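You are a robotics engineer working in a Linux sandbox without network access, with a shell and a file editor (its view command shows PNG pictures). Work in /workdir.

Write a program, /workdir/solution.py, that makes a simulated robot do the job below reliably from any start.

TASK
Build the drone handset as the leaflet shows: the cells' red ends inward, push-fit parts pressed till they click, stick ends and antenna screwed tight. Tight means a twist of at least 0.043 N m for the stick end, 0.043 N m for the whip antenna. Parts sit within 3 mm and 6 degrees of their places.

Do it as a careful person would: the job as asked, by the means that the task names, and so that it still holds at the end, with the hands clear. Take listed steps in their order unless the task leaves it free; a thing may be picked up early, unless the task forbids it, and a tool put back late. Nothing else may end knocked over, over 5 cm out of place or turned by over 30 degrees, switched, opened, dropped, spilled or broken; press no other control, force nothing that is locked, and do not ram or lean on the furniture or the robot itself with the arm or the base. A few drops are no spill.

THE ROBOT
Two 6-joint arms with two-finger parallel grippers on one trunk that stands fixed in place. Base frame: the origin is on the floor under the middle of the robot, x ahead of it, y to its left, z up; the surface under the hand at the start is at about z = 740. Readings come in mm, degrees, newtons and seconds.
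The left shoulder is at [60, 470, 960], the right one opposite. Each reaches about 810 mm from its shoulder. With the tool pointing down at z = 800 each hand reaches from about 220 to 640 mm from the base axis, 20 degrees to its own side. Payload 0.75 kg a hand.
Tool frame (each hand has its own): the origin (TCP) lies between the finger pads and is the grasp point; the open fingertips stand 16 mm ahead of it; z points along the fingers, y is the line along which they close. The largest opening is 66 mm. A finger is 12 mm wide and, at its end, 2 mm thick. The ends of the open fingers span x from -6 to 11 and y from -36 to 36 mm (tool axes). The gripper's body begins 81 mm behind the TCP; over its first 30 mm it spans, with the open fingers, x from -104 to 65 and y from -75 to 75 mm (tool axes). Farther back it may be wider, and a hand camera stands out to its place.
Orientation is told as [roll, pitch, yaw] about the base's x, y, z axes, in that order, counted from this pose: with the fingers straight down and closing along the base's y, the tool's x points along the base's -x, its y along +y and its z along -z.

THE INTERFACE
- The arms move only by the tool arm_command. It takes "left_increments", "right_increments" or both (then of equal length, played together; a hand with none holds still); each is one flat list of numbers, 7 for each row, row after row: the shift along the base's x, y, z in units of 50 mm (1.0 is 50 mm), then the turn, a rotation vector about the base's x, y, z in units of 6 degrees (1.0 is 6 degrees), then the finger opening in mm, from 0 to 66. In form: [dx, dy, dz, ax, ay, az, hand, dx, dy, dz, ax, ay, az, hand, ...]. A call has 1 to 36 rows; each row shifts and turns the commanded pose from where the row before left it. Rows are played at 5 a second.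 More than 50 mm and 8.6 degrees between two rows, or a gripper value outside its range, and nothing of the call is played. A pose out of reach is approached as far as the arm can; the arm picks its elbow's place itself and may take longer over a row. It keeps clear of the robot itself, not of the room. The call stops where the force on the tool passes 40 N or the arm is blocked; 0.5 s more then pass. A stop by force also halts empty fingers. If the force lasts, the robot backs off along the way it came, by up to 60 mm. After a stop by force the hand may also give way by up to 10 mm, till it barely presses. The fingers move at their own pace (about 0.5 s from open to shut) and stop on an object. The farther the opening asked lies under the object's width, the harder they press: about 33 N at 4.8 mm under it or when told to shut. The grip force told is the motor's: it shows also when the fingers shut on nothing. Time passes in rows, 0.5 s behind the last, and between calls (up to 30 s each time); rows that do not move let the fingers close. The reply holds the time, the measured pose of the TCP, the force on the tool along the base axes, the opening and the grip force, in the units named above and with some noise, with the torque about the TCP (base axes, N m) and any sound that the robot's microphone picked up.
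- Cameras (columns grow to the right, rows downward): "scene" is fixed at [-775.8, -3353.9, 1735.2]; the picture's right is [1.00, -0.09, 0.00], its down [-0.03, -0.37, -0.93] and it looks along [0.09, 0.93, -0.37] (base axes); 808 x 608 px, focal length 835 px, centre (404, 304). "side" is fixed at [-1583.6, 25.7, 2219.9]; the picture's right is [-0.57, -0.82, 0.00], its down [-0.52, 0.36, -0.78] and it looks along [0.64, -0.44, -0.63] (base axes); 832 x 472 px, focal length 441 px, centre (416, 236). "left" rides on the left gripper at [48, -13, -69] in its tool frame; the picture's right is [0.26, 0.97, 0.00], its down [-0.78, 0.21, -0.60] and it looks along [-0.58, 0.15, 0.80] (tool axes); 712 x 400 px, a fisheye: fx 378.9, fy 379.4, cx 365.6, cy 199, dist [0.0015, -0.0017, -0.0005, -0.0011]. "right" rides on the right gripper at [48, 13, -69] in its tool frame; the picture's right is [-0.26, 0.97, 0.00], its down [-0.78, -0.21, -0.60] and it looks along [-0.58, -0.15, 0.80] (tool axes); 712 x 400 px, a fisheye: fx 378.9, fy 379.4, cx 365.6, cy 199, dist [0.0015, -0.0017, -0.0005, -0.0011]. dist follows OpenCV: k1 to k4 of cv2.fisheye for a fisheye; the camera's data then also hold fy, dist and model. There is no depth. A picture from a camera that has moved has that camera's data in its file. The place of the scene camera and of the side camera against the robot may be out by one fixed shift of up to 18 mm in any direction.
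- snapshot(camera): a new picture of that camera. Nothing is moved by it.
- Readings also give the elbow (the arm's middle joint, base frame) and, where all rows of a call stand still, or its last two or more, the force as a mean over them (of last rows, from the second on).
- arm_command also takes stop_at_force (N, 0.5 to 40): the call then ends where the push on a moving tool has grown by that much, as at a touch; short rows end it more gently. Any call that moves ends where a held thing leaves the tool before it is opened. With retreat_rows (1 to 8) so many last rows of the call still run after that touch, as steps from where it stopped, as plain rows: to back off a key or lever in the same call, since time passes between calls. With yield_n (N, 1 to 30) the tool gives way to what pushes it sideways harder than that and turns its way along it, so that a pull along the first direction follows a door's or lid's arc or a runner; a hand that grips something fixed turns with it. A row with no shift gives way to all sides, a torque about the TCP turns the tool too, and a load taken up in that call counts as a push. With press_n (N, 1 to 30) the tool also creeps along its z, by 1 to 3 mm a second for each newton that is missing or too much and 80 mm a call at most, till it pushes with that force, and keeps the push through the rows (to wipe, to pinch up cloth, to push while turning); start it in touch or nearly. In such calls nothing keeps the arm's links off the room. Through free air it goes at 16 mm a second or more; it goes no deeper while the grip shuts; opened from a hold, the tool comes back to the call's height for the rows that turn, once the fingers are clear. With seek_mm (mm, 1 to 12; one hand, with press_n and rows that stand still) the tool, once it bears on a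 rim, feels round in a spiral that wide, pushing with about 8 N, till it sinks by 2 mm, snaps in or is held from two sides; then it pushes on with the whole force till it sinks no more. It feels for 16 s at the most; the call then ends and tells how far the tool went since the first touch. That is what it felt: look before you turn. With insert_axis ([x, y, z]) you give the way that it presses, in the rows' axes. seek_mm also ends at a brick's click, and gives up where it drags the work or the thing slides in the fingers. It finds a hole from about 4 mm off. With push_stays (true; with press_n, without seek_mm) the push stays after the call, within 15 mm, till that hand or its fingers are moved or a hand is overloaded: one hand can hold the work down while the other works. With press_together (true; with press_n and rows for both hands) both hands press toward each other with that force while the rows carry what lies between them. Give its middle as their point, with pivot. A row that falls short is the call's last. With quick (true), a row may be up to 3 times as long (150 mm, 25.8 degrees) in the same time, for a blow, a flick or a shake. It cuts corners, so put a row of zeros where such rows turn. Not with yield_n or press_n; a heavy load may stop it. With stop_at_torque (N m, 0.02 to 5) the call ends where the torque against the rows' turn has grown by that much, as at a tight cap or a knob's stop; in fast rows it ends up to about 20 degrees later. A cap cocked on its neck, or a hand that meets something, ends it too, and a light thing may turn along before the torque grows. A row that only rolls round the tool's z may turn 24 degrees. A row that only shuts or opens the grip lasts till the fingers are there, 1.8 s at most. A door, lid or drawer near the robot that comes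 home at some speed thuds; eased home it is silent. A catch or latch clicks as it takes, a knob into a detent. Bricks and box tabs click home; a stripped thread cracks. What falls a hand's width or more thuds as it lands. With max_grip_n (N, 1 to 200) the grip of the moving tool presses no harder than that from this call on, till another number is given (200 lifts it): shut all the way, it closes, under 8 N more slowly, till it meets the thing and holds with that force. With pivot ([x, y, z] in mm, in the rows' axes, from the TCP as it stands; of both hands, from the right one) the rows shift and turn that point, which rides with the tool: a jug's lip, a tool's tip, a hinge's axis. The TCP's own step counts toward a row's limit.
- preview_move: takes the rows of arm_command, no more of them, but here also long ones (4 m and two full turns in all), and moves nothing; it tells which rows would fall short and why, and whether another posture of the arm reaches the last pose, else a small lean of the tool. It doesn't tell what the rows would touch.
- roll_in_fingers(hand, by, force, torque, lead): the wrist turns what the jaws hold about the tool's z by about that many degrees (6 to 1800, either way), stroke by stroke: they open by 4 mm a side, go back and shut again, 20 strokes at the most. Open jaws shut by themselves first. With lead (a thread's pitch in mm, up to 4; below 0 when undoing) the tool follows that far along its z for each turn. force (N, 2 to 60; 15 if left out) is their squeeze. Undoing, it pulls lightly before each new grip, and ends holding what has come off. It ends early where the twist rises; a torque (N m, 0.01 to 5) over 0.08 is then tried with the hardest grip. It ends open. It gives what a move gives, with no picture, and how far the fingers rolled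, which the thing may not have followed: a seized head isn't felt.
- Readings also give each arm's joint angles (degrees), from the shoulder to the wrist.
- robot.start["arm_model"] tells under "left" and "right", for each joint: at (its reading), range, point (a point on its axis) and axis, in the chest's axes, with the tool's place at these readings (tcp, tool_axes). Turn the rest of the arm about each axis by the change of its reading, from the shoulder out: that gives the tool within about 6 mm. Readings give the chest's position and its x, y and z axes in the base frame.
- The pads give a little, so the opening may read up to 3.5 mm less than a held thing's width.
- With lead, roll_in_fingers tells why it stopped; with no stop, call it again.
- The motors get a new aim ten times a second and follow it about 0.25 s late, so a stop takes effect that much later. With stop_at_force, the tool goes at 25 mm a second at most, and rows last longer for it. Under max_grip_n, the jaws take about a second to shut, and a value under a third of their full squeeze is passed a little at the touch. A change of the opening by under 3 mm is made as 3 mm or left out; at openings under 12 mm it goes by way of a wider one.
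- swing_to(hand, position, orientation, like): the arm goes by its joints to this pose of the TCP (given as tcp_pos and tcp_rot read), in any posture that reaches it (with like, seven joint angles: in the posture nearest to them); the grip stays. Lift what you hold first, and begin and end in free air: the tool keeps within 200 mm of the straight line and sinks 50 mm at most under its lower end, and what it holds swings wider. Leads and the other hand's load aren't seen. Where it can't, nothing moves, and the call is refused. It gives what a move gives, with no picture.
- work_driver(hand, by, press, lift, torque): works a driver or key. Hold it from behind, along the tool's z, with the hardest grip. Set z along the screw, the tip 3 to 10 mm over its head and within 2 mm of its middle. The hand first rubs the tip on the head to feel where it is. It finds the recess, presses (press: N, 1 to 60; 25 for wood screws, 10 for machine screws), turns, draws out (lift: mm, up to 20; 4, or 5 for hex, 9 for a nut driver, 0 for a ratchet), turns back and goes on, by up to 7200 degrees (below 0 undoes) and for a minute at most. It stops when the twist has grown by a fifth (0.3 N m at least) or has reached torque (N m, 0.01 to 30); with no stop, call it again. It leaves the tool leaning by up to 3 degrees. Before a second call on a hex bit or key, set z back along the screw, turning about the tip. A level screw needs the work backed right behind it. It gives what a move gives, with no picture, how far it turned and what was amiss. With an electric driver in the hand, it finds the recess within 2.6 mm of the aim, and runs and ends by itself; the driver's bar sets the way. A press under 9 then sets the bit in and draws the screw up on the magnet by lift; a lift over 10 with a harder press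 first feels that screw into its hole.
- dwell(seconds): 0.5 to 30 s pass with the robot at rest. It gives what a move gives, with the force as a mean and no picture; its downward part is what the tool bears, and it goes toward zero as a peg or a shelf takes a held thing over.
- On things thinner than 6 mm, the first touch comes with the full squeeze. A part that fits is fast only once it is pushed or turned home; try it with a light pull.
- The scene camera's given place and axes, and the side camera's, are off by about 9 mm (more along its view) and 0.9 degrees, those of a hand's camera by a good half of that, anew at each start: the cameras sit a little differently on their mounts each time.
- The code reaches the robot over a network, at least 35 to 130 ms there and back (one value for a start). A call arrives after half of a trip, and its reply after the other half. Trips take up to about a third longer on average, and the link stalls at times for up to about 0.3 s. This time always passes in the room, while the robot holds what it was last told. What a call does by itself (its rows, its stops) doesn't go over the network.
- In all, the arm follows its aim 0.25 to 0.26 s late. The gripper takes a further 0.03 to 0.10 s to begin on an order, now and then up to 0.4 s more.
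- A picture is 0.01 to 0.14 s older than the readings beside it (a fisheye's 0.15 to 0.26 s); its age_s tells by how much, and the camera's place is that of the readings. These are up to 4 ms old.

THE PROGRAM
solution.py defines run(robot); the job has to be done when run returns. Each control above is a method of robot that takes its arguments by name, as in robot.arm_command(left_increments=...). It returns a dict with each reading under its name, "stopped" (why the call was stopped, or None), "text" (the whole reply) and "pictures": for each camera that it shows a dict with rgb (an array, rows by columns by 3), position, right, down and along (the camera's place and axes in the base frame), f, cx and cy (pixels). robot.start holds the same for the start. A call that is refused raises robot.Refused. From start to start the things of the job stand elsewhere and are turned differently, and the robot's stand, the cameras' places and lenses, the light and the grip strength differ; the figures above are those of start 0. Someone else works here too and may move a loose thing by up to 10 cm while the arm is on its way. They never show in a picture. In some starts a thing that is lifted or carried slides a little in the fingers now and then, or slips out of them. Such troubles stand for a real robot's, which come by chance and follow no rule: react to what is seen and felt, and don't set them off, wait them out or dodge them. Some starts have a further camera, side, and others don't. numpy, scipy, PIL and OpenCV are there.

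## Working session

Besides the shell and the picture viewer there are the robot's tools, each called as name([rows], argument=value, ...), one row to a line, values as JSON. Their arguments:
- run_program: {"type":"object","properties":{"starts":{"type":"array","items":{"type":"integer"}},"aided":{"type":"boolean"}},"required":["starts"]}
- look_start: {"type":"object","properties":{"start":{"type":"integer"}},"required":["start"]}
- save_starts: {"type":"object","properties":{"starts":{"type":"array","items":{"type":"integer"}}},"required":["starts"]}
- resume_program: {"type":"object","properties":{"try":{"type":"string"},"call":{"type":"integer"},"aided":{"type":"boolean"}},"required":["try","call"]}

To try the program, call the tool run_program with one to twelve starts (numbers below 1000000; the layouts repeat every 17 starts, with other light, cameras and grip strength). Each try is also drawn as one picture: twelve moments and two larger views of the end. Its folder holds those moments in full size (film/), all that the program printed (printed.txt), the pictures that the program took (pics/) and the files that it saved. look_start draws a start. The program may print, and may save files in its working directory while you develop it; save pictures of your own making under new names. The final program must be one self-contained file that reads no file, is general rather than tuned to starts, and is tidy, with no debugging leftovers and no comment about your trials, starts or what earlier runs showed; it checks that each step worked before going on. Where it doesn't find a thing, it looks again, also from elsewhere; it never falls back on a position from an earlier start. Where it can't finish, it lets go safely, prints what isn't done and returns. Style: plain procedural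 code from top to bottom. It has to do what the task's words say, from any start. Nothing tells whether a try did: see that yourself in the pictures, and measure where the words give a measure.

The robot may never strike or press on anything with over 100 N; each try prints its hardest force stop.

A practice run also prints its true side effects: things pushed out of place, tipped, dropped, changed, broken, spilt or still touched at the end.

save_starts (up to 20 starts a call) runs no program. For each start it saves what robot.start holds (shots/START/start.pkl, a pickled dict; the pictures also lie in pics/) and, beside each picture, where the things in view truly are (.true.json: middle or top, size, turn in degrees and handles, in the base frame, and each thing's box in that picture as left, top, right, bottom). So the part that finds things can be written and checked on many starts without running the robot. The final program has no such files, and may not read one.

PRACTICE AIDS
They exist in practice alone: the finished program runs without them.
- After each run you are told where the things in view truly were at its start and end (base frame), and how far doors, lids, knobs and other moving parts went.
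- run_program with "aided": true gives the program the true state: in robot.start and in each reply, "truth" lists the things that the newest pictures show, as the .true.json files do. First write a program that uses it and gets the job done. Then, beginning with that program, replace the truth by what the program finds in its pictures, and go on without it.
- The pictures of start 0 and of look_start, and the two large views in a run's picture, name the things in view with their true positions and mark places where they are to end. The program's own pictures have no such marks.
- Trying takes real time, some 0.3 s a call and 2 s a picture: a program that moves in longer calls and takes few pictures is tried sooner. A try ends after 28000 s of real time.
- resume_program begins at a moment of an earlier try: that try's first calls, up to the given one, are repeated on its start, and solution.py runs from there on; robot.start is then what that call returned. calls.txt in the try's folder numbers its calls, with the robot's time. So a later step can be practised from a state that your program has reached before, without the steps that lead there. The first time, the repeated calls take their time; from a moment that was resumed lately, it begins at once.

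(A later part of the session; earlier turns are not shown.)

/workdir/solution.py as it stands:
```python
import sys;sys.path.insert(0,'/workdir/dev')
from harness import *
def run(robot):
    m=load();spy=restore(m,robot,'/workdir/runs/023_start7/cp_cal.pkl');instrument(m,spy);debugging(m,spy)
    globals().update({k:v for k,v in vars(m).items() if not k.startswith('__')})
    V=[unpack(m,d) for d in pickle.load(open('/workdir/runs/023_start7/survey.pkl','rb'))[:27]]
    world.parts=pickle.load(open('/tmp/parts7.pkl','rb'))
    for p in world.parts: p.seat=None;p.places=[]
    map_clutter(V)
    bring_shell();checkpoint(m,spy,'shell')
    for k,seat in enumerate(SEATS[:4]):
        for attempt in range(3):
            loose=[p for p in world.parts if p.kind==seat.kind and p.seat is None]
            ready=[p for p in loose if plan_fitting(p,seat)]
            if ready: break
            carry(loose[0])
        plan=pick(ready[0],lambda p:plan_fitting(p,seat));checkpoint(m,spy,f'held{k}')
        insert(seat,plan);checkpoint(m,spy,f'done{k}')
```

resume_program(try="023_start7", call=102, aided=true)

```text
start 7: the program crashed; ended at 266 s after 65 calls; force stops 0; side effects: none; picture: runs/025_start7/film.png
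truly, at the start (base frame, mm): main board middle [394.0, 436.0, 746.0], turned -144.0 degrees; round speaker middle [273.0, -37.0, 745.0], turned 30.0 degrees; round cell middle [320.0, 149.0, 749.0], turned -119.0 degrees; stick gimbal middle [317.0, 53.0, 763.0], turned -159.0 degrees; round cell middle [403.0, -203.0, 749.0], turned -37.0 degrees; stick gimbal middle [346.0, 259.0, 763.0], turned 135.0 degrees; radio module middle [325.0, -197.0, 747.0], turned 167.0 degrees; cooling fan middle [363.0, -24.0, 744.0], turned -95.0 degrees; display middle [435.0, -285.0, 750.0], turned 35.0 degrees; stick end middle [655.0, 151.0, 746.0], turned -162.0 degrees; trim knob middle [745.0, -260.0, 747.0], turned 111.0 degrees; stick end middle [622.0, -61.0, 746.0], turned 104.0 degrees; trim knob middle [324.0, -46.0, 747.0], turned 142.0 degrees; toggle switch middle [316.0, -290.0, 747.0], turned -22.0 degrees; toggle switch middle [551.0, -131.0, 749.0], turned 137.0 degrees; toggle switch middle [543.0, -161.0, 749.0], turned -180.0 degrees
truly, at the end (base frame, mm): main board middle [437.0, 153.0, 752.0], turned -90.0 degrees; round speaker middle [273.0, -37.0, 745.0], turned 30.0 degrees; round cell middle [320.0, 149.0, 749.0], turned -119.0 degrees; stick gimbal middle [317.0, 53.0, 763.0], turned -159.0 degrees; round cell middle [403.0, -203.0, 749.0], turned -37.0 degrees; stick gimbal middle [330.0, 312.0, 763.0], turned 151.0 degrees; radio module middle [325.0, -197.0, 747.0], turned 167.0 degrees; cooling fan middle [363.0, -24.0, 744.0], turned -95.0 degrees; display middle [518.0, 11.0, 750.0], turned 138.0 degrees; stick end middle [655.0, 151.0, 746.0], turned -162.0 degrees; trim knob middle [324.0, -46.0, 747.0], turned 142.0 degrees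; toggle switch middle [316.0, -290.0, 747.0], turned -22.0 degrees; toggle switch middle [551.0, -131.0, 749.0], turned 137.0 degrees; toggle switch middle [543.0, -161.0, 749.0], turned -180.0 degrees; toggle switch middle [652.0, -235.0, 747.0], turned 153.0 degrees; handset front shell middle [567.0, 347.0, 755.0], turned -101.0 degrees
Traceback (most recent call last):
  File "solution.py", line 17, in run
    plan=pick(ready[0],lambda p:plan_fitting(p,seat));checkpoint(m,spy,f'held{k}')
  File "main.py", line 1419, in pick
  File "main.py", line 1394, in look_closely
main.Lost: the display is not where it was
```

```bash
cd /workdir && wc -l src/*.py dev/*.py solution.py && cat src/10_geometry.py src/20_models.py
```

```text
   152 src/10_geometry.py
   171 src/20_models.py
    71 src/25_parts.py
   208 src/30_vision.py
   148 src/40_motion.py
   102 src/50_calibration.py
    52 src/60_survey.py
   173 src/65_detect.py
    84 src/70_map.py
   203 src/75_plan.py
   219 src/80_handle.py
    82 src/85_shell.py
   127 dev/base.py
    20 dev/cal0.py
    12 dev/crops.py
    11 dev/det.py
    22 dev/fing0.py
    39 dev/fing1.py
    70 dev/fitmodel.py
    78 dev/harness.py
    33 dev/joint.py
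    26 dev/kin2.py
    38 dev/kin3.py
    57 dev/mech.py
    94 dev/parts0.py
    22 dev/plans.py
    14 dev/resp.py
    57 dev/sfm.py
    23 dev/stiff.py
     8 dev/surv.py
     6 dev/truth.py
   158 dev/vis.py
    18 solution.py
  2598 total
"""Builds the drone handset.

Both arms are calibrated against the back shell, and the table is surveyed with the hand cameras. Every thing is
located by fitting the edges of a solid model to the pictures. The left arm fits all parts from straight above; parts
that it cannot take that way are first carried over or stood up. Lengths are in mm, angles in degrees, and poses are
4 x 4 matrices in the base frame unless their name says otherwise.
"""
import itertools
from types import SimpleNamespace as Record

import cv2
import numpy as np
from numpy.linalg import inv, norm
from scipy.optimize import lsq_linear
from scipy.spatial.transform import Rotation

HANDS = ("left", "right")
SIDE = {"left": 1, "right": -1}
X, Y, Z = np.eye(3)

arms = {}
world = Record()


class Trouble(Exception):
    """A step did not work out."""


# ---------------------------------------------------------------- frames

def turn(vector):
    """Rotation matrix of a rotation vector."""
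    return Rotation.from_rotvec(vector, degrees=True).as_matrix()


def frame(place=(0, 0, 0), rotation=(0, 0, 0)):
    """Pose from a place and a rotation vector or matrix."""
    pose = np.eye(4)
    pose[:3, :3] = turn(rotation) if np.ndim(rotation) == 1 else rotation
    pose[:3, 3] = place
    return pose


def twist(six):
    """Pose from a rotation vector followed by a shift."""
    return frame(six[3:], six[:3])


def untwist(pose):
    return np.r_[Rotation.from_matrix(pose[:3, :3]).as_rotvec(degrees=True), pose[:3, 3]]


def apply(pose, points):
    return np.asarray(points) @ pose[:3, :3].T + pose[:3, 3]


def shifted(pose, shift):
    return frame(pose[:3, 3] + shift, pose[:3, :3])


def unit(vector):
    return vector / (norm(vector, axis=-1, keepdims=True) + 1e-12)


def heading(vector):
    return np.degrees(np.arctan2(vector[1], vector[0]))


def angle(a, b):
    return np.degrees(np.arccos(np.clip(unit(a) @ unit(b), -1, 1)))


def spread(rotation, shift, pose=np.eye(4)):
    """Information matrix of a pose that is known to within these deviations along the axes that it is told in."""
    scaled = np.kron(np.eye(2), pose[:3, :3]).T / np.r_[np.broadcast_to(rotation, 3), np.broadcast_to(shift, 3)]
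    return scaled @ scaled.T


# ---------------------------------------------------------------- kinematics

UPPER_ARM, FOREARM, WRIST = np.array([60.0, 0, 300]), 300.0, 199.8
JOINT_LOW = np.array([-100, -100, 26, -115, 12, -165])
JOINT_HIGH = np.array([100, 68, 160, 115, 120, 165])
FRICTION = np.array([0.22, 0.7, 0.42, 0.12, 0.1, 0.3])
STICTION = np.array([0.3, 0.85, 0.55, 0.14, 0.1, 0.35])
TOOL_DOWN = np.diag([-1.0, 1, -1])


def shoulder(hand):
    return np.array([60, 470 * SIDE[hand], 960.0])


def forward(hand, joints):
    """Tool pose at these angles of waist, shoulder, elbow, forearm roll, wrist pitch and wrist roll."""
    r = turn(np.array([Z, Y, Y, Z, Y, Z]) * joints[:, None])
    upper = r[0] @ r[1]
    fore = upper @ r[2]
    tool = fore @ r[3] @ r[4] @ r[5]
    return frame(shoulder(hand) + upper @ UPPER_ARM + FOREARM * fore[:, 2] + WRIST * tool[:, 2], tool)


def inverse(hand, pose):
    """Joint angles for one tool pose or a stack of them; a pose too far away gives a straight elbow."""
    wrist = pose[..., :3, 3] - WRIST * pose[..., :3, 2] - shoulder(hand)
    upper, crook = norm(UPPER_ARM), np.arctan2(UPPER_ARM[0], UPPER_ARM[2])
    waist = np.arctan2(wrist[..., 1], wrist[..., 0])
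    bend = np.arccos(np.clip(((wrist ** 2).sum(-1) - upper ** 2 - FOREARM ** 2) / (2 * upper * FOREARM), -1, 1))
    lean = (np.arctan2(norm(wrist[..., :2], axis=-1), wrist[..., 2])
            - np.arctan2(FOREARM * np.sin(bend), upper + FOREARM * np.cos(bend)))
    (c, s), (up, out) = (np.cos(waist), np.sin(waist)), (np.cos(lean + bend), np.sin(lean + bend))
    to_forearm = np.moveaxis(np.array([[c * up, s * up, -out], [-s, c, 0 * c], [c * out, s * out, up]]), (0, 1), (-2, -1))
    rest = to_forearm @ pose[..., :3, :3]
    return np.degrees(np.stack([waist, lean - crook, bend + crook, np.arctan2(rest[..., 1, 2], rest[..., 0, 2]),
                                np.arccos(np.clip(rest[..., 2, 2], -1, 1)),
                                np.arctan2(rest[..., 2, 1], -rest[..., 2, 0])], -1))


def true_pose(hand, joints):
    """Where the tool truly is when the motors read these angles."""
    return shifted(forward(hand, joints + arms[hand].offsets), arms[hand].shift)


def joints_for(hand, pose):
    """What the motors read when the tool truly is at this pose."""
    return inverse(hand, frame(-arms[hand].shift) @ pose) - arms[hand].offsets


def tool_pose(hand):
    return true_pose(hand, arms[hand].joints)


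def reachable(hand, pose, margin=0):
    joints = joints_for(hand, pose)
    return ((joints > JOINT_LOW + margin) & (joints < JOINT_HIGH - margin)).all(-1)


def sag(joints):
    """How far gravity draws each joint beyond its command."""
    upper, fore = np.sin(np.radians([joints[1] + 11.3, joints[1] + joints[2]]))
    return np.array([0, 1.2 * upper + 0.45 * fore, 0.6 * fore, 0, 0, 0])


def note(reading):
    """Takes over the joint angles, finger gaps and forces of a reply, and passes the reply on."""
    for hand in HANDS:
        rotation = Rotation.from_euler("xyz", reading[hand + "_tcp_rot"], degrees=True).as_matrix() @ TOOL_DOWN
        arms[hand].joints = inverse(hand, frame(reading[hand + "_tcp_pos"], rotation))
        arms[hand].gap, arms[hand].force = reading[hand + "_finger_gap"], np.array(reading[hand + "_ft_force"])
    world.reading = reading
    return reading


# ---------------------------------------------------------------- solid models

TABLE = (0.62, 0.57, 0.46)
BLACK, CHARCOAL, GREY, WHITE = (0.12, 0.11, 0.1), (0.3, 0.32, 0.35), (0.38, 0.39, 0.42), (0.85, 0.84, 0.8)
STEEL, GOLD, YELLOW, RED = (0.55, 0.54, 0.51), (0.72, 0.58, 0.22), (0.8, 0.58, 0.05), (0.65, 0.08, 0.06)
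GREEN, BLUE, SKY, HOLE = (0.08, 0.45, 0.22), (0.08, 0.28, 0.58), (0.2, 0.5, 0.65), (0.25, 0.22, 0.15)
FLOOR = 6.5


def loft(low, top, colour, round_=False, edges=True):
    """Convex solid between two polygons, as its face planes and its edges with the faces that meet there."""
    low, top = np.array(low, float), np.array(top, float)
    count = len(low)
    k, following = np.arange(count), np.roll(np.arange(count), -1)
    middle = (low.mean(0) + top.mean(0)) / 2
    caps = [np.cross(ring - middle, ring[following] - middle).sum(0) for ring in (low, top)]
    normals = unit(np.vstack([np.cross(low[following] - top, top[following] - low)] + caps))
    anchors = np.vstack([low, low[0], top[0]])
    normals *= np.sign(((anchors - middle) * normals).sum(1))[:, None]
    return Record(normals=normals, levels=(normals * anchors).sum(1), middle=middle, colour=colour, edges=edges,
                  radius=norm(np.vstack([low, top]) - middle, axis=1).max(),
                  starts=np.vstack([low, top, low]), ends=np.vstack([low[following], top[following], top]),
                  faces=np.c_[np.r_[k, k, k], np.r_[0 * k + count, 0 * k + count + 1, (k - 1) % count]],
                  smooth=np.r_[np.zeros(2 * count, bool), np.full(count, round_)])


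def prism(polygon, z0, z1, colour, **kind):
    return loft([(*p, z0) for p in polygon], [(*p, z1) for p in polygon], colour, **kind)


def box(x, y, width, depth, z0, z1, colour, **kind):
    corners = np.array([[-1, -1], [1, -1], [1, 1], [-1, 1]]) * [width / 2, depth / 2] + [x, y]
    return prism(corners, z0, z1, colour, **kind)


def circle(degrees):
    return np.c_[np.cos(np.radians(degrees)), np.sin(np.radians(degrees))]


def rod(x, y, radius, z0, z1, colour, top_radius=None, edges=True):
    count = 12 if radius < 4 else 24 if radius < 10 else 40
    ring = circle(np.arange(count) * 360 / count) * (1.5 - np.cos(np.pi / count) / 2)
    return loft([(*p, z0) for p in ring * radius + [x, y]], [(*p, z1) for p in ring * (top_radius or radius) + [x, y]],
                colour, True, edges)


def curved_wall(x, y, inner, outer, z0, z1, colour, degrees):
    ring = circle(degrees)
    return [prism(np.array([a * inner, a * outer, b * outer, b * inner]) + [x, y], z0, z1, colour, round_=True)
            for a, b in zip(ring, ring[1:])]


def quadrants(x, y):
    return [(x, y), (-x, y), (-x, -y), (x, -y)]


def plate(width, depth, radius, z0, z1, colour):
    corners = [corner + radius * circle(90 * k + np.arange(0, 91, 30))
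               for k, corner in enumerate(quadrants(width / 2 - radius, depth / 2 - radius))]
    return prism(np.vstack(corners), z0, z1, colour, round_=True)


def brackets(x, y, half_width, half_depth, wall, leg, z0, z1, colour):
    solids = []
    for a, b in quadrants(1, 1):
        solids += [box(x + a * (half_width + wall / 2), y + b * (half_depth + wall - leg / 2), wall, leg, z0, z1, colour),
                   box(x + a * (half_width + wall - leg / 2), y + b * (half_depth + wall / 2), leg, wall, z0, z1, colour)]
    return solids


def moved(solids, pose):
    result = []
    for solid in solids:
        copy = Record(**vars(solid))
        copy.starts, copy.ends, copy.middle = (apply(pose, p) for p in (solid.starts, solid.ends, solid.middle))
        copy.normals = solid.normals @ pose[:3, :3].T
        copy.levels = solid.levels + copy.normals @ pose[:3, 3]
        result.append(copy)
    return result


def make_model(solids, step=1.5):
    """Solids together with evenly spaced points on their edges."""
    drawn = [solid for solid in solids if solid.edges]
    starts, ends, smooth = (np.concatenate([getattr(s, key) for s in drawn]) for key in ("starts", "ends", "smooth"))
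    normals = np.concatenate([solid.normals[solid.faces] for solid in drawn])
    lengths = norm(ends - starts, axis=1)
    counts = np.maximum(1, np.round(lengths / step)).astype(int)
    edge = np.repeat(np.arange(len(counts)), counts)
    share = (np.arange(len(edge)) - np.repeat(np.cumsum(counts) - counts, counts) + 0.5) / counts[edge]
    return Record(solids=solids, points=starts[edge] + (ends - starts)[edge] * share[:, None], smooth=smooth[edge],
                  tangents=unit(ends - starts)[edge], normals=normals[edge], lengths=(lengths / counts)[edge])


def finger_solids(gap):
    """The two wedge-shaped fingers, in the tool frame."""
    solids = []
    for side in (-1, 1):
        for z0, z1, edges in ((15, -38, True), (-38, -72, False)):
            back = np.array([15 - z0, 15 - z1, 15 - z1, 15 - z0])
            x = np.array([-1.1, -1.1, 9.1, 9.1]) + back * [-0.355, -0.355, 0.195, 0.195]
            inner = gap / 2 + 0.1 * back
            solids.append(loft(np.c_[x, side * inner, 15 - back],
                               np.c_[x, side * (inner + 1.25 + 0.36 * back), 15 - back], BLACK, edges=edges))
        hub = rod(22, 54, 9.5, side * (gap / 2 + 6), side * (gap / 2 + 24), BLACK, edges=False)
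        solids += moved([hub, box(12, 70, 34, 24, side * (gap / 2 + 6), side * (gap / 2 + 30), BLACK, edges=False)],
                        frame(rotation=-90 * X))
    return solids


def back_shell_solids():
    """The back shell: origin on the table under its middle, x along its long side, y toward the antenna."""
    solids = [box(0, 0, 180, 136, 0, FLOOR, (0.33, 0.34, 0.37), edges=False)]
    for k, corner in enumerate(quadrants(84.5, 62.7)):
        solids += curved_wall(*corner, 4.9, 7, 4.5, 18.1, GREY, 90 * k + np.arange(0, 91, 30))
    for s in (-1, 1):
        solids += [box(0, s * 68.65, 169, 2.1, 4.5, 18.1, GREY), box(s * 90.45, 0, 2.1, 125.4, 4.5, 18.1, GREY),
                   rod(s * 24, 54, 5.4, FLOOR, 30.5, GREEN), rod(s * 24, 54, 2.85, 30.5, 45.1, STEEL),
                   box(s * 18.6, -48, 2.2, 13.7, FLOOR, 25.4, RED), box(s * 87.4, -48, 2, 13.7, FLOOR, 25.4, BLACK),
                   rod(s * 17, 39, 1.25, FLOOR, 14.1, STEEL)]
        solids += brackets(s * 55, 3, 23.6, 23.6, 2.2, 11, FLOOR, 13.4, GREY)
        solids += [box(s * x, -48, 5.7, 19.1, FLOOR, 11.6, BLACK) for x in (34, 72)]
        for t in (-1, 1):
            solids += [box(s * 36, t * 65.3, 11.8, 2.3, FLOOR, 23.3, GREY),
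                       box(s * 87.3, t * 30, 2.3, 5.8, FLOOR, 23.3, GREY)]
            solids += [box(s * x, -48 + t * 10.85, 5.7, 2.6, FLOOR, 20.7, BLACK) for x in (34, 72)]
            for x in (49, 74):
                solids += [box(s * x + t * 8.5, 52, 1.8, 18.8, FLOOR, 15.2, BLACK),
                           box(s * x, 52 + t * 8.5, 18.8, 1.8, FLOOR, 15.2, BLACK)]
    solids += [rod(0, 57, 4.2, FLOOR, 38.8, GOLD), rod(0, 57, 3, 38.8, 45.6, GOLD), rod(0, -28, 1.25, FLOOR, 14.1, STEEL)]
    return solids + curved_wall(0, -50, 13.8, 16.2, FLOOR, 10.5, GREY, np.arange(0, 361, 22.5))


def front_shell_solids():
    holes = [(0, 57, 4.85)] + [(s * x, y, radius) for s in (-1, 1)
                               for x, y, radius in ((55, 3, 21), (74, 52, 4.25), (49, 52, 4.25), (24, 54, 3.65))]
    return ([plate(184, 140, 8.3, 0, 20, WHITE), box(0, 24, 14.4, 24, 20, 31.6, BLACK),
             box(0, -10, 40.1, 28.2, 20, 20.05, HOLE)] + [rod(*hole, 20, 20.05, HOLE) for hole in holes])


def board_solids():
    return ([plate(43.9, 75.9, 2.2, 6.9, 8.1, GREEN), box(0, 1, 41, 56, 0, 6.9, BLACK),
             rod(0, -34, 1.75, 8.1, 8.15, BLACK)] + [box(0, y, 20.2, 4.4, 8.1, 8.3, GOLD) for y in (-16, 18.8)]
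            + brackets(0, 18.8, 14.6, 12.6, 1.5, 6.4, 8.1, 11.4, BLACK)
            + brackets(0, -16, 19.55, 13.55, 1.5, 6.4, 8.1, 11.4, BLACK))


SOLIDS = {
    "back shell": back_shell_solids(),
    "front shell": front_shell_solids(),
    "main board": board_solids(),
    "display": [box(0, 0, 38, 26.1, 0, 21.2, WHITE), box(0, 0, 35.5, 23.6, 21.2, 21.3, BLACK),
                box(0, 0, 32.2, 19.3, 21.2, 21.4, SKY)],
    "radio module": [box(0, 0, 28, 24, 0, 10, STEEL)] + [rod(*p, 1, 10, 13.6, GOLD) for p in quadrants(8.1, 8.1)],
    "fan": [box(0, 0, 22.9, 22.9, 0, 8, (0.16, 0.16, 0.16)), rod(0, 0, 4.1, 8, 8.1, CHARCOAL)],
    "cell": moved([rod(0, 0, 8.8, -32.4, 20.5, (0.15, 0.6, 0.28)), rod(0, 0, 8.8, 20.5, 32.3, RED)],
                  frame((0, 0, 9), 90 * Y)),
    "speaker": [rod(0, 0, 13, 0, 10.9, STEEL), rod(0, 0, 11.4, 10.9, 11, BLACK)],
    "switch": [box(0, 0, 13.7, 13.7, 0, 22.6, YELLOW), box(0, 0, 14, 14, 22.6, 25.3, STEEL),
               rod(0, 0, 3.1, 25.3, 32.3, STEEL), rod(0, 0, 1.2, 32.3, 47.5, STEEL, 1.8)],
    "gimbal": [box(0, 0, 45.8, 45.8, 0, 24, BLACK), rod(0, 0, 20.5, 24, 29.7, BLACK, edges=False),
               rod(0, 0, 20.6, 29.5, 29.8, STEEL), rod(0, 0, 18.6, 29.8, 29.9, BLACK),
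               rod(0, 0, 16, 29.9, 35, BLACK, 6, edges=False), rod(0, 0, 3.6, 35, 37, STEEL),
               rod(0, 0, 2.2, 37, 46.5, STEEL)],
    "knob": [rod(0, 0, 8.5, 0, 14.6, BLUE)],
    "stick end": [rod(0, 0, 6.4, 0, 19.9, RED)],
    "antenna": [rod(0, 0, 6.4, 0, 11, GOLD), rod(0, 0, 5.5, 11, 68, BLACK, 5.2), rod(0, 0, 5.2, 68, 72, BLACK, 2.5)],
}
MODELS = {kind: make_model(solids, 2.5 if "shell" in kind else 1.2) for kind, solids in SOLIDS.items()}
```

```bash
cd /workdir && cat src/25_parts.py src/30_vision.py
```

```text
# ---------------------------------------------------------------- the kinds of parts and their seats

def describe(hue, area, symmetry, middle, widths, tip, ups=(Z,), spare=()):
    """A kind of part.

    hue, area: the colour patch that gives it away; symmetry: how often it repeats round its z (0 for round);
    middle: where it is gripped; widths: its width there along x and y; tip: how high over its foot the fingers end
    when it is fitted; ups: the directions that may point up when it lies on the table; spare: further holds, each as
    point, closing direction and width, that will do for carrying it.
    """
    axes = [(turn(degrees * Z) @ X, widths[0]) for degrees in range(0, 180, 15)] if not symmetry else zip((X, Y), widths)
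    holds = [Record(point=np.array(middle, float), axis=axis, width=width, cost=0) for axis, width in axes if width]
    holds += [Record(point=np.array(point, float), axis=axis, width=width, cost=45 if axis is Z else 25) for point, axis, width in spare]
    return Record(hue=hue, area=area, symmetry=symmetry, middle=holds[0].point, holds=holds, tip=tip, ups=ups)


KINDS = {
    "front shell": describe("white", 17000, 1, (0, 24, 26), (14.4, 24), 21.5),
    "gimbal": describe("dark", 2600, 4, (0, 0, 16), (45.8, 45.8), 11),
    "main board": describe("green", 2800, 1, (0, 0, 7), (43.9, None), 3),
    "display": describe("blue", 600, 2, (0, 0, 12), (38, 26.1), 6),
    "radio module": describe("grey", 650, 2, (0, 0, 6), (28, 24), 4.7),
    "fan": describe("dark", 550, 4, (0, 0, 5), (22.9, 22.9), 2.5),
    "cell": describe("green", 950, 1, (0, 0, 9), (None, 17.6), 4, spare=[((x, 0, 9), Y, 17.6) for x in (-16, 16)]),
    "speaker": describe("dark", 420, 0, (0, 0, 7), (26, 26), 5.5),
    "switch": describe("yellow", 400, 4, (0, 0, 15), (13.7, 13.7), 11.5, (X, Z),
                       [((0, 0, z), axis, width) for z, width in ((6, 13.7), (33, 6.2)) for axis in (X, Y)]
                       + [((0, 0, 23.7), Z, 47.5)]),
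    "knob": describe("blue", 330, 0, (0, 0, 8), (17, 17), 4),
    "stick end": describe("red", 280, 0, (0, 0, 10), (12.8, 12.8), 7, (X, Z), [((0, 0, 10), Z, 19.9)]),
    "antenna": describe("dark", 450, 0, (0, 0, 30), (10.9, 10.9), 24, (Z, X)),
}


def seat(kind, x, y, z, rim, push=0, yaw=0):
    """A place in the back shell; rim: how far above it the part first can touch; push: the force that drives it home."""
    return Record(kind=kind, pose=frame((x, y, z), yaw * Z), rim=rim, push=push)


SEATS = ([seat("main board", 0, 6, FLOOR, 7.6, 8),
          seat("display", 0, -10, FLOOR + 8.1, 3.3, 25),
          seat("radio module", 0, 24.8, FLOOR + 8.1, 3.3, 25),
          seat("fan", 0, 24.8, FLOOR + 18.1, 3.6, 15),
          seat("cell", 53, -48, FLOOR + 5, 14, 25, 180), seat("cell", -53, -48, FLOOR + 5, 14, 25),
          seat("speaker", 0, -50, FLOOR, 4, 20)]
         + [seat("switch", x, 52, FLOOR, 8.7, 25) for x in (74, 49, -49, -74)]
         + [seat("gimbal", x, 3, FLOOR, 6.9, 25) for x in (55, -55)]
         + [seat("front shell", 0, 0, 18.1, 18, 30)]
         + [seat("knob", x, 54, 38.5, 6.6, 20) for x in (24, -24)]
         + [seat("stick end", x, 3, FLOOR + 37, 9.5) for x in (55, -55)]
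         + [seat("antenna", 0, 57, 38.8, 6.8)])


def middle_of(part):
    return apply(part.pose, KINDS[part.kind].middle)


def laid_down(kind, pose, up):
    """This pose of a part, turned about its middle till `up` points up, and let down onto the table."""
    now = pose[:3, :3] @ up
    axis = np.cross(now, Z)
    rotation = turn(unit(axis if norm(axis) > 1e-6 else X) * angle(now, Z)) @ pose[:3, :3]
    place = apply(pose, KINDS[kind].middle) - rotation @ KINDS[kind].middle
    return frame((*place[:2], world.table - (MODELS[kind].points @ up).min()), rotation)


def turned(part, degrees):
    """The part's pose turned about the plumb line through its middle."""
    return frame(middle_of(part), degrees * Z) @ frame(-middle_of(part)) @ part.pose
# ---------------------------------------------------------------- pictures

WIDTH, HEIGHT = 712, 400


def project(points):
    """Pixels of points given in a hand camera's frame."""
    radius = np.hypot(points[..., 0], points[..., 1]) + 1e-9
    theta = np.arctan2(radius, points[..., 2])
    stretch = theta * np.polyval(world.lens.bend, theta * theta) / radius
    return points[..., :2] * stretch[..., None] * world.lens.focal + world.lens.centre


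def rays(pixels):
    """Unit directions of pixels in a hand camera's frame."""
    plane = (pixels - world.lens.centre) / world.lens.focal
    theta = radius = norm(plane, axis=-1) + 1e-9
    for _ in range(3):
        theta = radius / np.polyval(world.lens.bend, theta * theta)
    return np.concatenate([plane * (np.sin(theta) / radius)[..., None], np.cos(theta)[..., None]], -1)


def sample(image, pixels):
    """Values of an image at a two-dimensional array of pixels."""
    return cv2.remap(image, pixels.astype(np.float32), None, cv2.INTER_CUBIC, borderMode=cv2.BORDER_REPLICATE)


def silhouette(solids, in_camera, grow=0):
    """Mask of the pixels that these solids cover."""
    mask = np.zeros((HEIGHT, WIDTH), np.uint8)
    for solid in solids:
        points = np.concatenate([solid.starts + (solid.ends - solid.starts) * share for share in (0, 0.25, 0.5, 0.75)])
        points = apply(in_camera, points)
        if points[:, 2].min() > 0:
            cv2.fillConvexPoly(mask, cv2.convexHull(project(points).round().astype(np.int32)), 1)
    return cv2.dilate(mask, np.ones((2 * grow + 1, 2 * grow + 1))) > 0


def camera_pose(view):
    return true_pose(view.hand, view.joints) @ arms[view.hand].mount


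def stated_pose(picture):
    return twist(untwist(frame(picture["position"], np.array([picture[key] for key in ("right", "down", "along")]).T)))


def take_view(hand):
    """A picture from a hand camera, with its colours scaled so that the table always looks the same."""
    arm = arms[hand]
    picture = world.robot.snapshot(camera=hand)["pictures"][hand]
    arm.joints = inverse(hand, stated_pose(picture) @ inv(arm.stated_mount))
    view = Record(hand=hand, joints=arm.joints, gap=arm.gap)
    view.free = ~silhouette(finger_solids(view.gap), inv(arm.mount), 5)
    image = cv2.GaussianBlur(np.asarray(picture["rgb"], np.float32) / 255, (0, 0), 0.6)
    colours = image[::4, ::4][view.free[::4, ::4]] + 0.01
    tints = np.log(colours[:, [0, 2]] / colours[:, [1]])
    bright = colours[:, 1] > 0.6 * np.percentile(colours[:, 1], 75)
    if arm.table_colour is None:
        arm.table_colour = np.median(colours[bright], axis=0)
    alike = bright & (norm(tints - np.log(arm.table_colour[[0, 2]] / arm.table_colour[1]), axis=1) < 0.09)
    table = np.median(colours[alike], axis=0) if alike.mean() > 0.15 else arm.table_colour
    view.image = image * (TABLE / table).astype(np.float32)
    view.hues = hues(cv2.GaussianBlur(view.image, (0, 0), 0.8))
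    return view


# ---------------------------------------------------------------- fitting models to pictures

def cast(solids, origin, directions):
    """For each ray: the distance to the first solid hit, its index (-1 for none) and the normal there."""
    distance = np.full(len(directions), np.inf)
    which, normal = np.full(len(directions), -1), np.zeros((len(directions), 3))
    for k, solid in enumerate(solids):
        toward = solid.middle - origin
        outside = toward @ toward - solid.radius ** 2
        near = np.nonzero(directions @ toward > np.sqrt(outside))[0] if outside > 0 else np.arange(len(directions))
        if not len(near):
            continue
        slope = directions[near] @ solid.normals.T
        depth = (solid.levels - solid.normals @ origin) / np.where(np.abs(slope) < 1e-9, 1e-9, slope)
        entering = np.where(slope < -1e-9, depth, -np.inf)
        entry, leave = entering.max(1), np.where(slope < -1e-9, np.inf, depth).min(1)
        hit = (entry < leave) & (entry > 0) & (entry < distance[near] + 1e-6)
        distance[near[hit]], which[near[hit]] = entry[hit], k
        normal[near[hit]] = solid.normals[entering.argmax(1)[hit]]
    return distance, which, normal


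def outline(view, model, in_camera, others=(), hidden=None):
    """The edge points of a model that should show in a view, with their directions and expected colour steps.

    Other solids, given in the model's frame, hide edges and lend their colours; edges inside `hidden` are left out.
    """
    origin = inv(in_camera)[:3, 3]
    facing = np.einsum("nij,nj->ni", model.normals, origin - model.points) > 0
    index = np.nonzero(np.where(model.smooth, facing[:, 0] != facing[:, 1], facing.any(1)))[0]
    points = apply(in_camera, model.points[index])
    pixels = project(points)
    keep = (points[:, 2] > 5) & ((pixels > 4) & (pixels < [WIDTH - 5, HEIGHT - 5])).all(1)
    keep[keep] = ~(~view.free if hidden is None else hidden)[tuple(pixels[keep].round().astype(int).T[::-1])]
    index, points, pixels = index[keep], points[keep], pixels[keep]
    along = (project(points + 0.01 * model.tangents[index] @ in_camera[:3, :3].T) - pixels) / 0.01
    across = unit(along[:, ::-1] * [-1, 1])
    solids = list(model.solids) + list(others)
    probes = np.vstack([pixels + step * across for step in (-0.05, 0.05, -1.2, 1.2)])
    distance, which, normal = cast(solids, origin, rays(probes) @ in_camera[:3, :3])
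    light = 0.5 + 0.5 * np.clip(normal @ (camera_pose(view) @ in_camera)[2, :3], -0.3, 1)
    colour = np.array([s.colour for s in solids] + [TABLE])[which] * np.where(which < 0, 1, light)[:, None]
    colour, excess = colour.reshape(4, -1, 3), distance.reshape(4, -1)[:2] - norm(points, axis=1)
    steps = colour[3] - colour[2]
    keep = ((np.abs(excess) < 1).any(0) & (excess.min(0) > -1)
            & (np.abs(colour[1] - colour[0]).max(1) > 0.04) & (np.abs(steps).max(1) > 0.04))
    shiny = np.array([s.colour == STEEL for s in solids] + [False])[which].reshape(4, -1)[2:].any(0)
    contrast = norm(steps, axis=1)
    weights = np.minimum(norm(along, axis=1) * model.lengths[index], 8) / 4 * np.minimum(1, 0.3 + contrast / 0.3)
    return Record(points=model.points[index][keep], across=across[keep], weights=weights[keep], contrast=contrast[keep],
                  steps=unit(steps)[keep], either_way=(shiny & (contrast < 0.3))[keep])


def edge_candidates(view, edges, in_camera, reach):
    """Up to four likely positions of each edge point along its normal, and their strengths."""
    pixels = project(apply(in_camera, edges.points))
    along = edges.across[:, ::-1] * [1, -1]
    ticks = np.arange(-reach - 1.5, reach + 1.6, 0.5)
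    line = pixels[:, None] + ticks[:, None] * edges.across[:, None]
    profile = sum(sample(view.image, line + k * along[:, None]) for k in (-1.3, 0, 1.3)) / 3
    slope = (profile[:, 4:] - profile[:, :-4]) / 2
    size = norm(slope, axis=2)
    matching = np.maximum((slope * edges.steps[:, None]).sum(2), 0) ** 2 / (size + 1e-6)
    response = np.where(edges.either_way[:, None], size, matching)
    before, here, after = response[:, :-2], response[:, 1:-1], response[:, 2:]
    peaks = np.where((here > before) & (here >= after), here, 0)
    best = np.argsort(-peaks, axis=1)[:, :4]
    before, here, after, peaks = (np.take_along_axis(v, best, 1) for v in (before, here, after, peaks))
    offsets = ticks[3:-3][best] + 0.25 * (before - after) / np.minimum(before - 2 * here + after, -1e-9)
    strengths = peaks ** 2 / (peaks ** 2 + (0.012 + 0.03 * edges.contrast[:, None]) ** 2)
    return (pixels * edges.across).sum(1)[:, None] + np.where(peaks > 0, offsets, 0), strengths


def fit(view, model, in_camera, prior, reaches=(8, 4, 2.5), expected=None, **scene):
    """Moves a model, held to its expected pose by the prior, till its edges lie on those of the picture."""
    expected = in_camera if expected is None else expected
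    result = Record(in_camera=in_camera, score=0, length=0, information=np.zeros((6, 6)))
    for reach in reaches:
        edges = outline(view, model, in_camera, **scene)
        if len(edges.points) < 8:
            return Record(in_camera=in_camera, score=0, length=0, information=np.zeros((6, 6)))
        positions, strengths = edge_candidates(view, edges, in_camera, reach)
        for blur in np.geomspace(max(reach / 2, 0.9), 0.9, 8 if reach > 5 else 4):
            points = apply(in_camera, edges.points)
            here, *nudged = ((project(points + d) * edges.across).sum(1) for d in [0, *0.01 * in_camera[:3, :3].T])
            slopes = (np.array(nudged) - here).T / 0.01
            slopes = np.c_[np.radians(np.cross(edges.points, slopes)), slopes]
            misses = positions - here[:, None]
            votes = strengths * np.exp(-misses ** 2 / (2 * blur ** 2))
            trust = edges.weights / (votes.sum(1) + 0.25) / (0.5 + blur) ** 2 / 2
            information = (slopes.T * trust * votes.sum(1)) @ slopes
            pull = slopes.T @ (trust * (votes * misses).sum(1)) - prior @ untwist(inv(expected) @ in_camera)
            in_camera = in_camera @ twist(np.linalg.solve(information + prior, pull))
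        result = Record(in_camera=in_camera, score=np.average(votes.max(1), weights=edges.weights),
                        length=edges.weights.sum(), information=information)
    return result


def scan(view, model, poses, span, blur, axes=None, **scene):
    """Slides a model, at each of these poses in the camera, over the table; gives (match, pose), best first."""
    smooth = cv2.GaussianBlur(view.image, (0, 0), blur)
    gradient = np.stack([cv2.Sobel(smooth, -1, 1, 0), cv2.Sobel(smooth, -1, 0, 1)]) / 8
    gradient /= np.sqrt((gradient ** 2).sum((0, 3), keepdims=True) + (0.025 / blur) ** 2)
    axes = camera_pose(view)[:2, :3] if axes is None else axes
    found = []
    for pose in poses:
        edges = outline(view, model, pose, **scene)
        if len(edges.points) < 8:
            continue
        some = slice(None, None, max(1, len(edges.points) // 200))
        points = apply(pose, edges.points[some])
        step = blur * norm(points.mean(0)) / world.lens.focal[0]
        ticks = np.arange(-np.ceil(span / step), np.ceil(span / step) + 1) * step
        shifts = np.array(list(itertools.product(ticks, ticks))) @ axes
        pixels = project(points[:, None] + shifts).astype(np.float32)
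        slope = sum(cv2.remap(gradient[k], pixels, None, cv2.INTER_LINEAR) * edges.across[some, k, None, None]
                    for k in (0, 1))
        response = np.einsum("nkc,nc->nk", slope, edges.steps[some])
        response = np.where(response > 0, 1, -0.3) * response ** 2
        response = np.where(edges.either_way[some, None], 0.6 * (slope ** 2).sum(2), response)
        match = np.average(response, axis=0, weights=edges.weights[some]).astype(np.float32)
        peaks = np.nonzero(match >= cv2.dilate(match.reshape(len(ticks), -1), np.ones((3, 3))).ravel())[0]
        found += [(match[k], shifted(pose, shifts[k])) for k in peaks[np.argsort(-match[peaks])[:2]]]
    return sorted(found, key=lambda entry: -entry[0])


def search(view, model, poses, span, prior, blur=2.0, tries=3, reaches=(7, 4, 2.5), axes=None, **scene):
    """The best fit among the most promising places that a scan finds."""
    starts = [pose for _, pose in scan(view, model, poses, span, blur, axes, **scene)[:tries]] or poses[:1]
    return max((fit(view, model, pose, prior, reaches, **scene) for pose in starts), key=lambda found: found.score)


def fuse(pose, prior, sightings, doubt):
    """Joins sightings (pose, information) into one pose; `doubt` is the information of each camera's own pose."""
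    total, pull = prior.copy(), np.zeros(6)
    for seen, information in sightings:
        information = information @ inv(information + doubt) @ doubt
        total += information
        pull += information @ untwist(inv(pose) @ seen)
    return pose @ twist(np.linalg.solve(total, pull))
```

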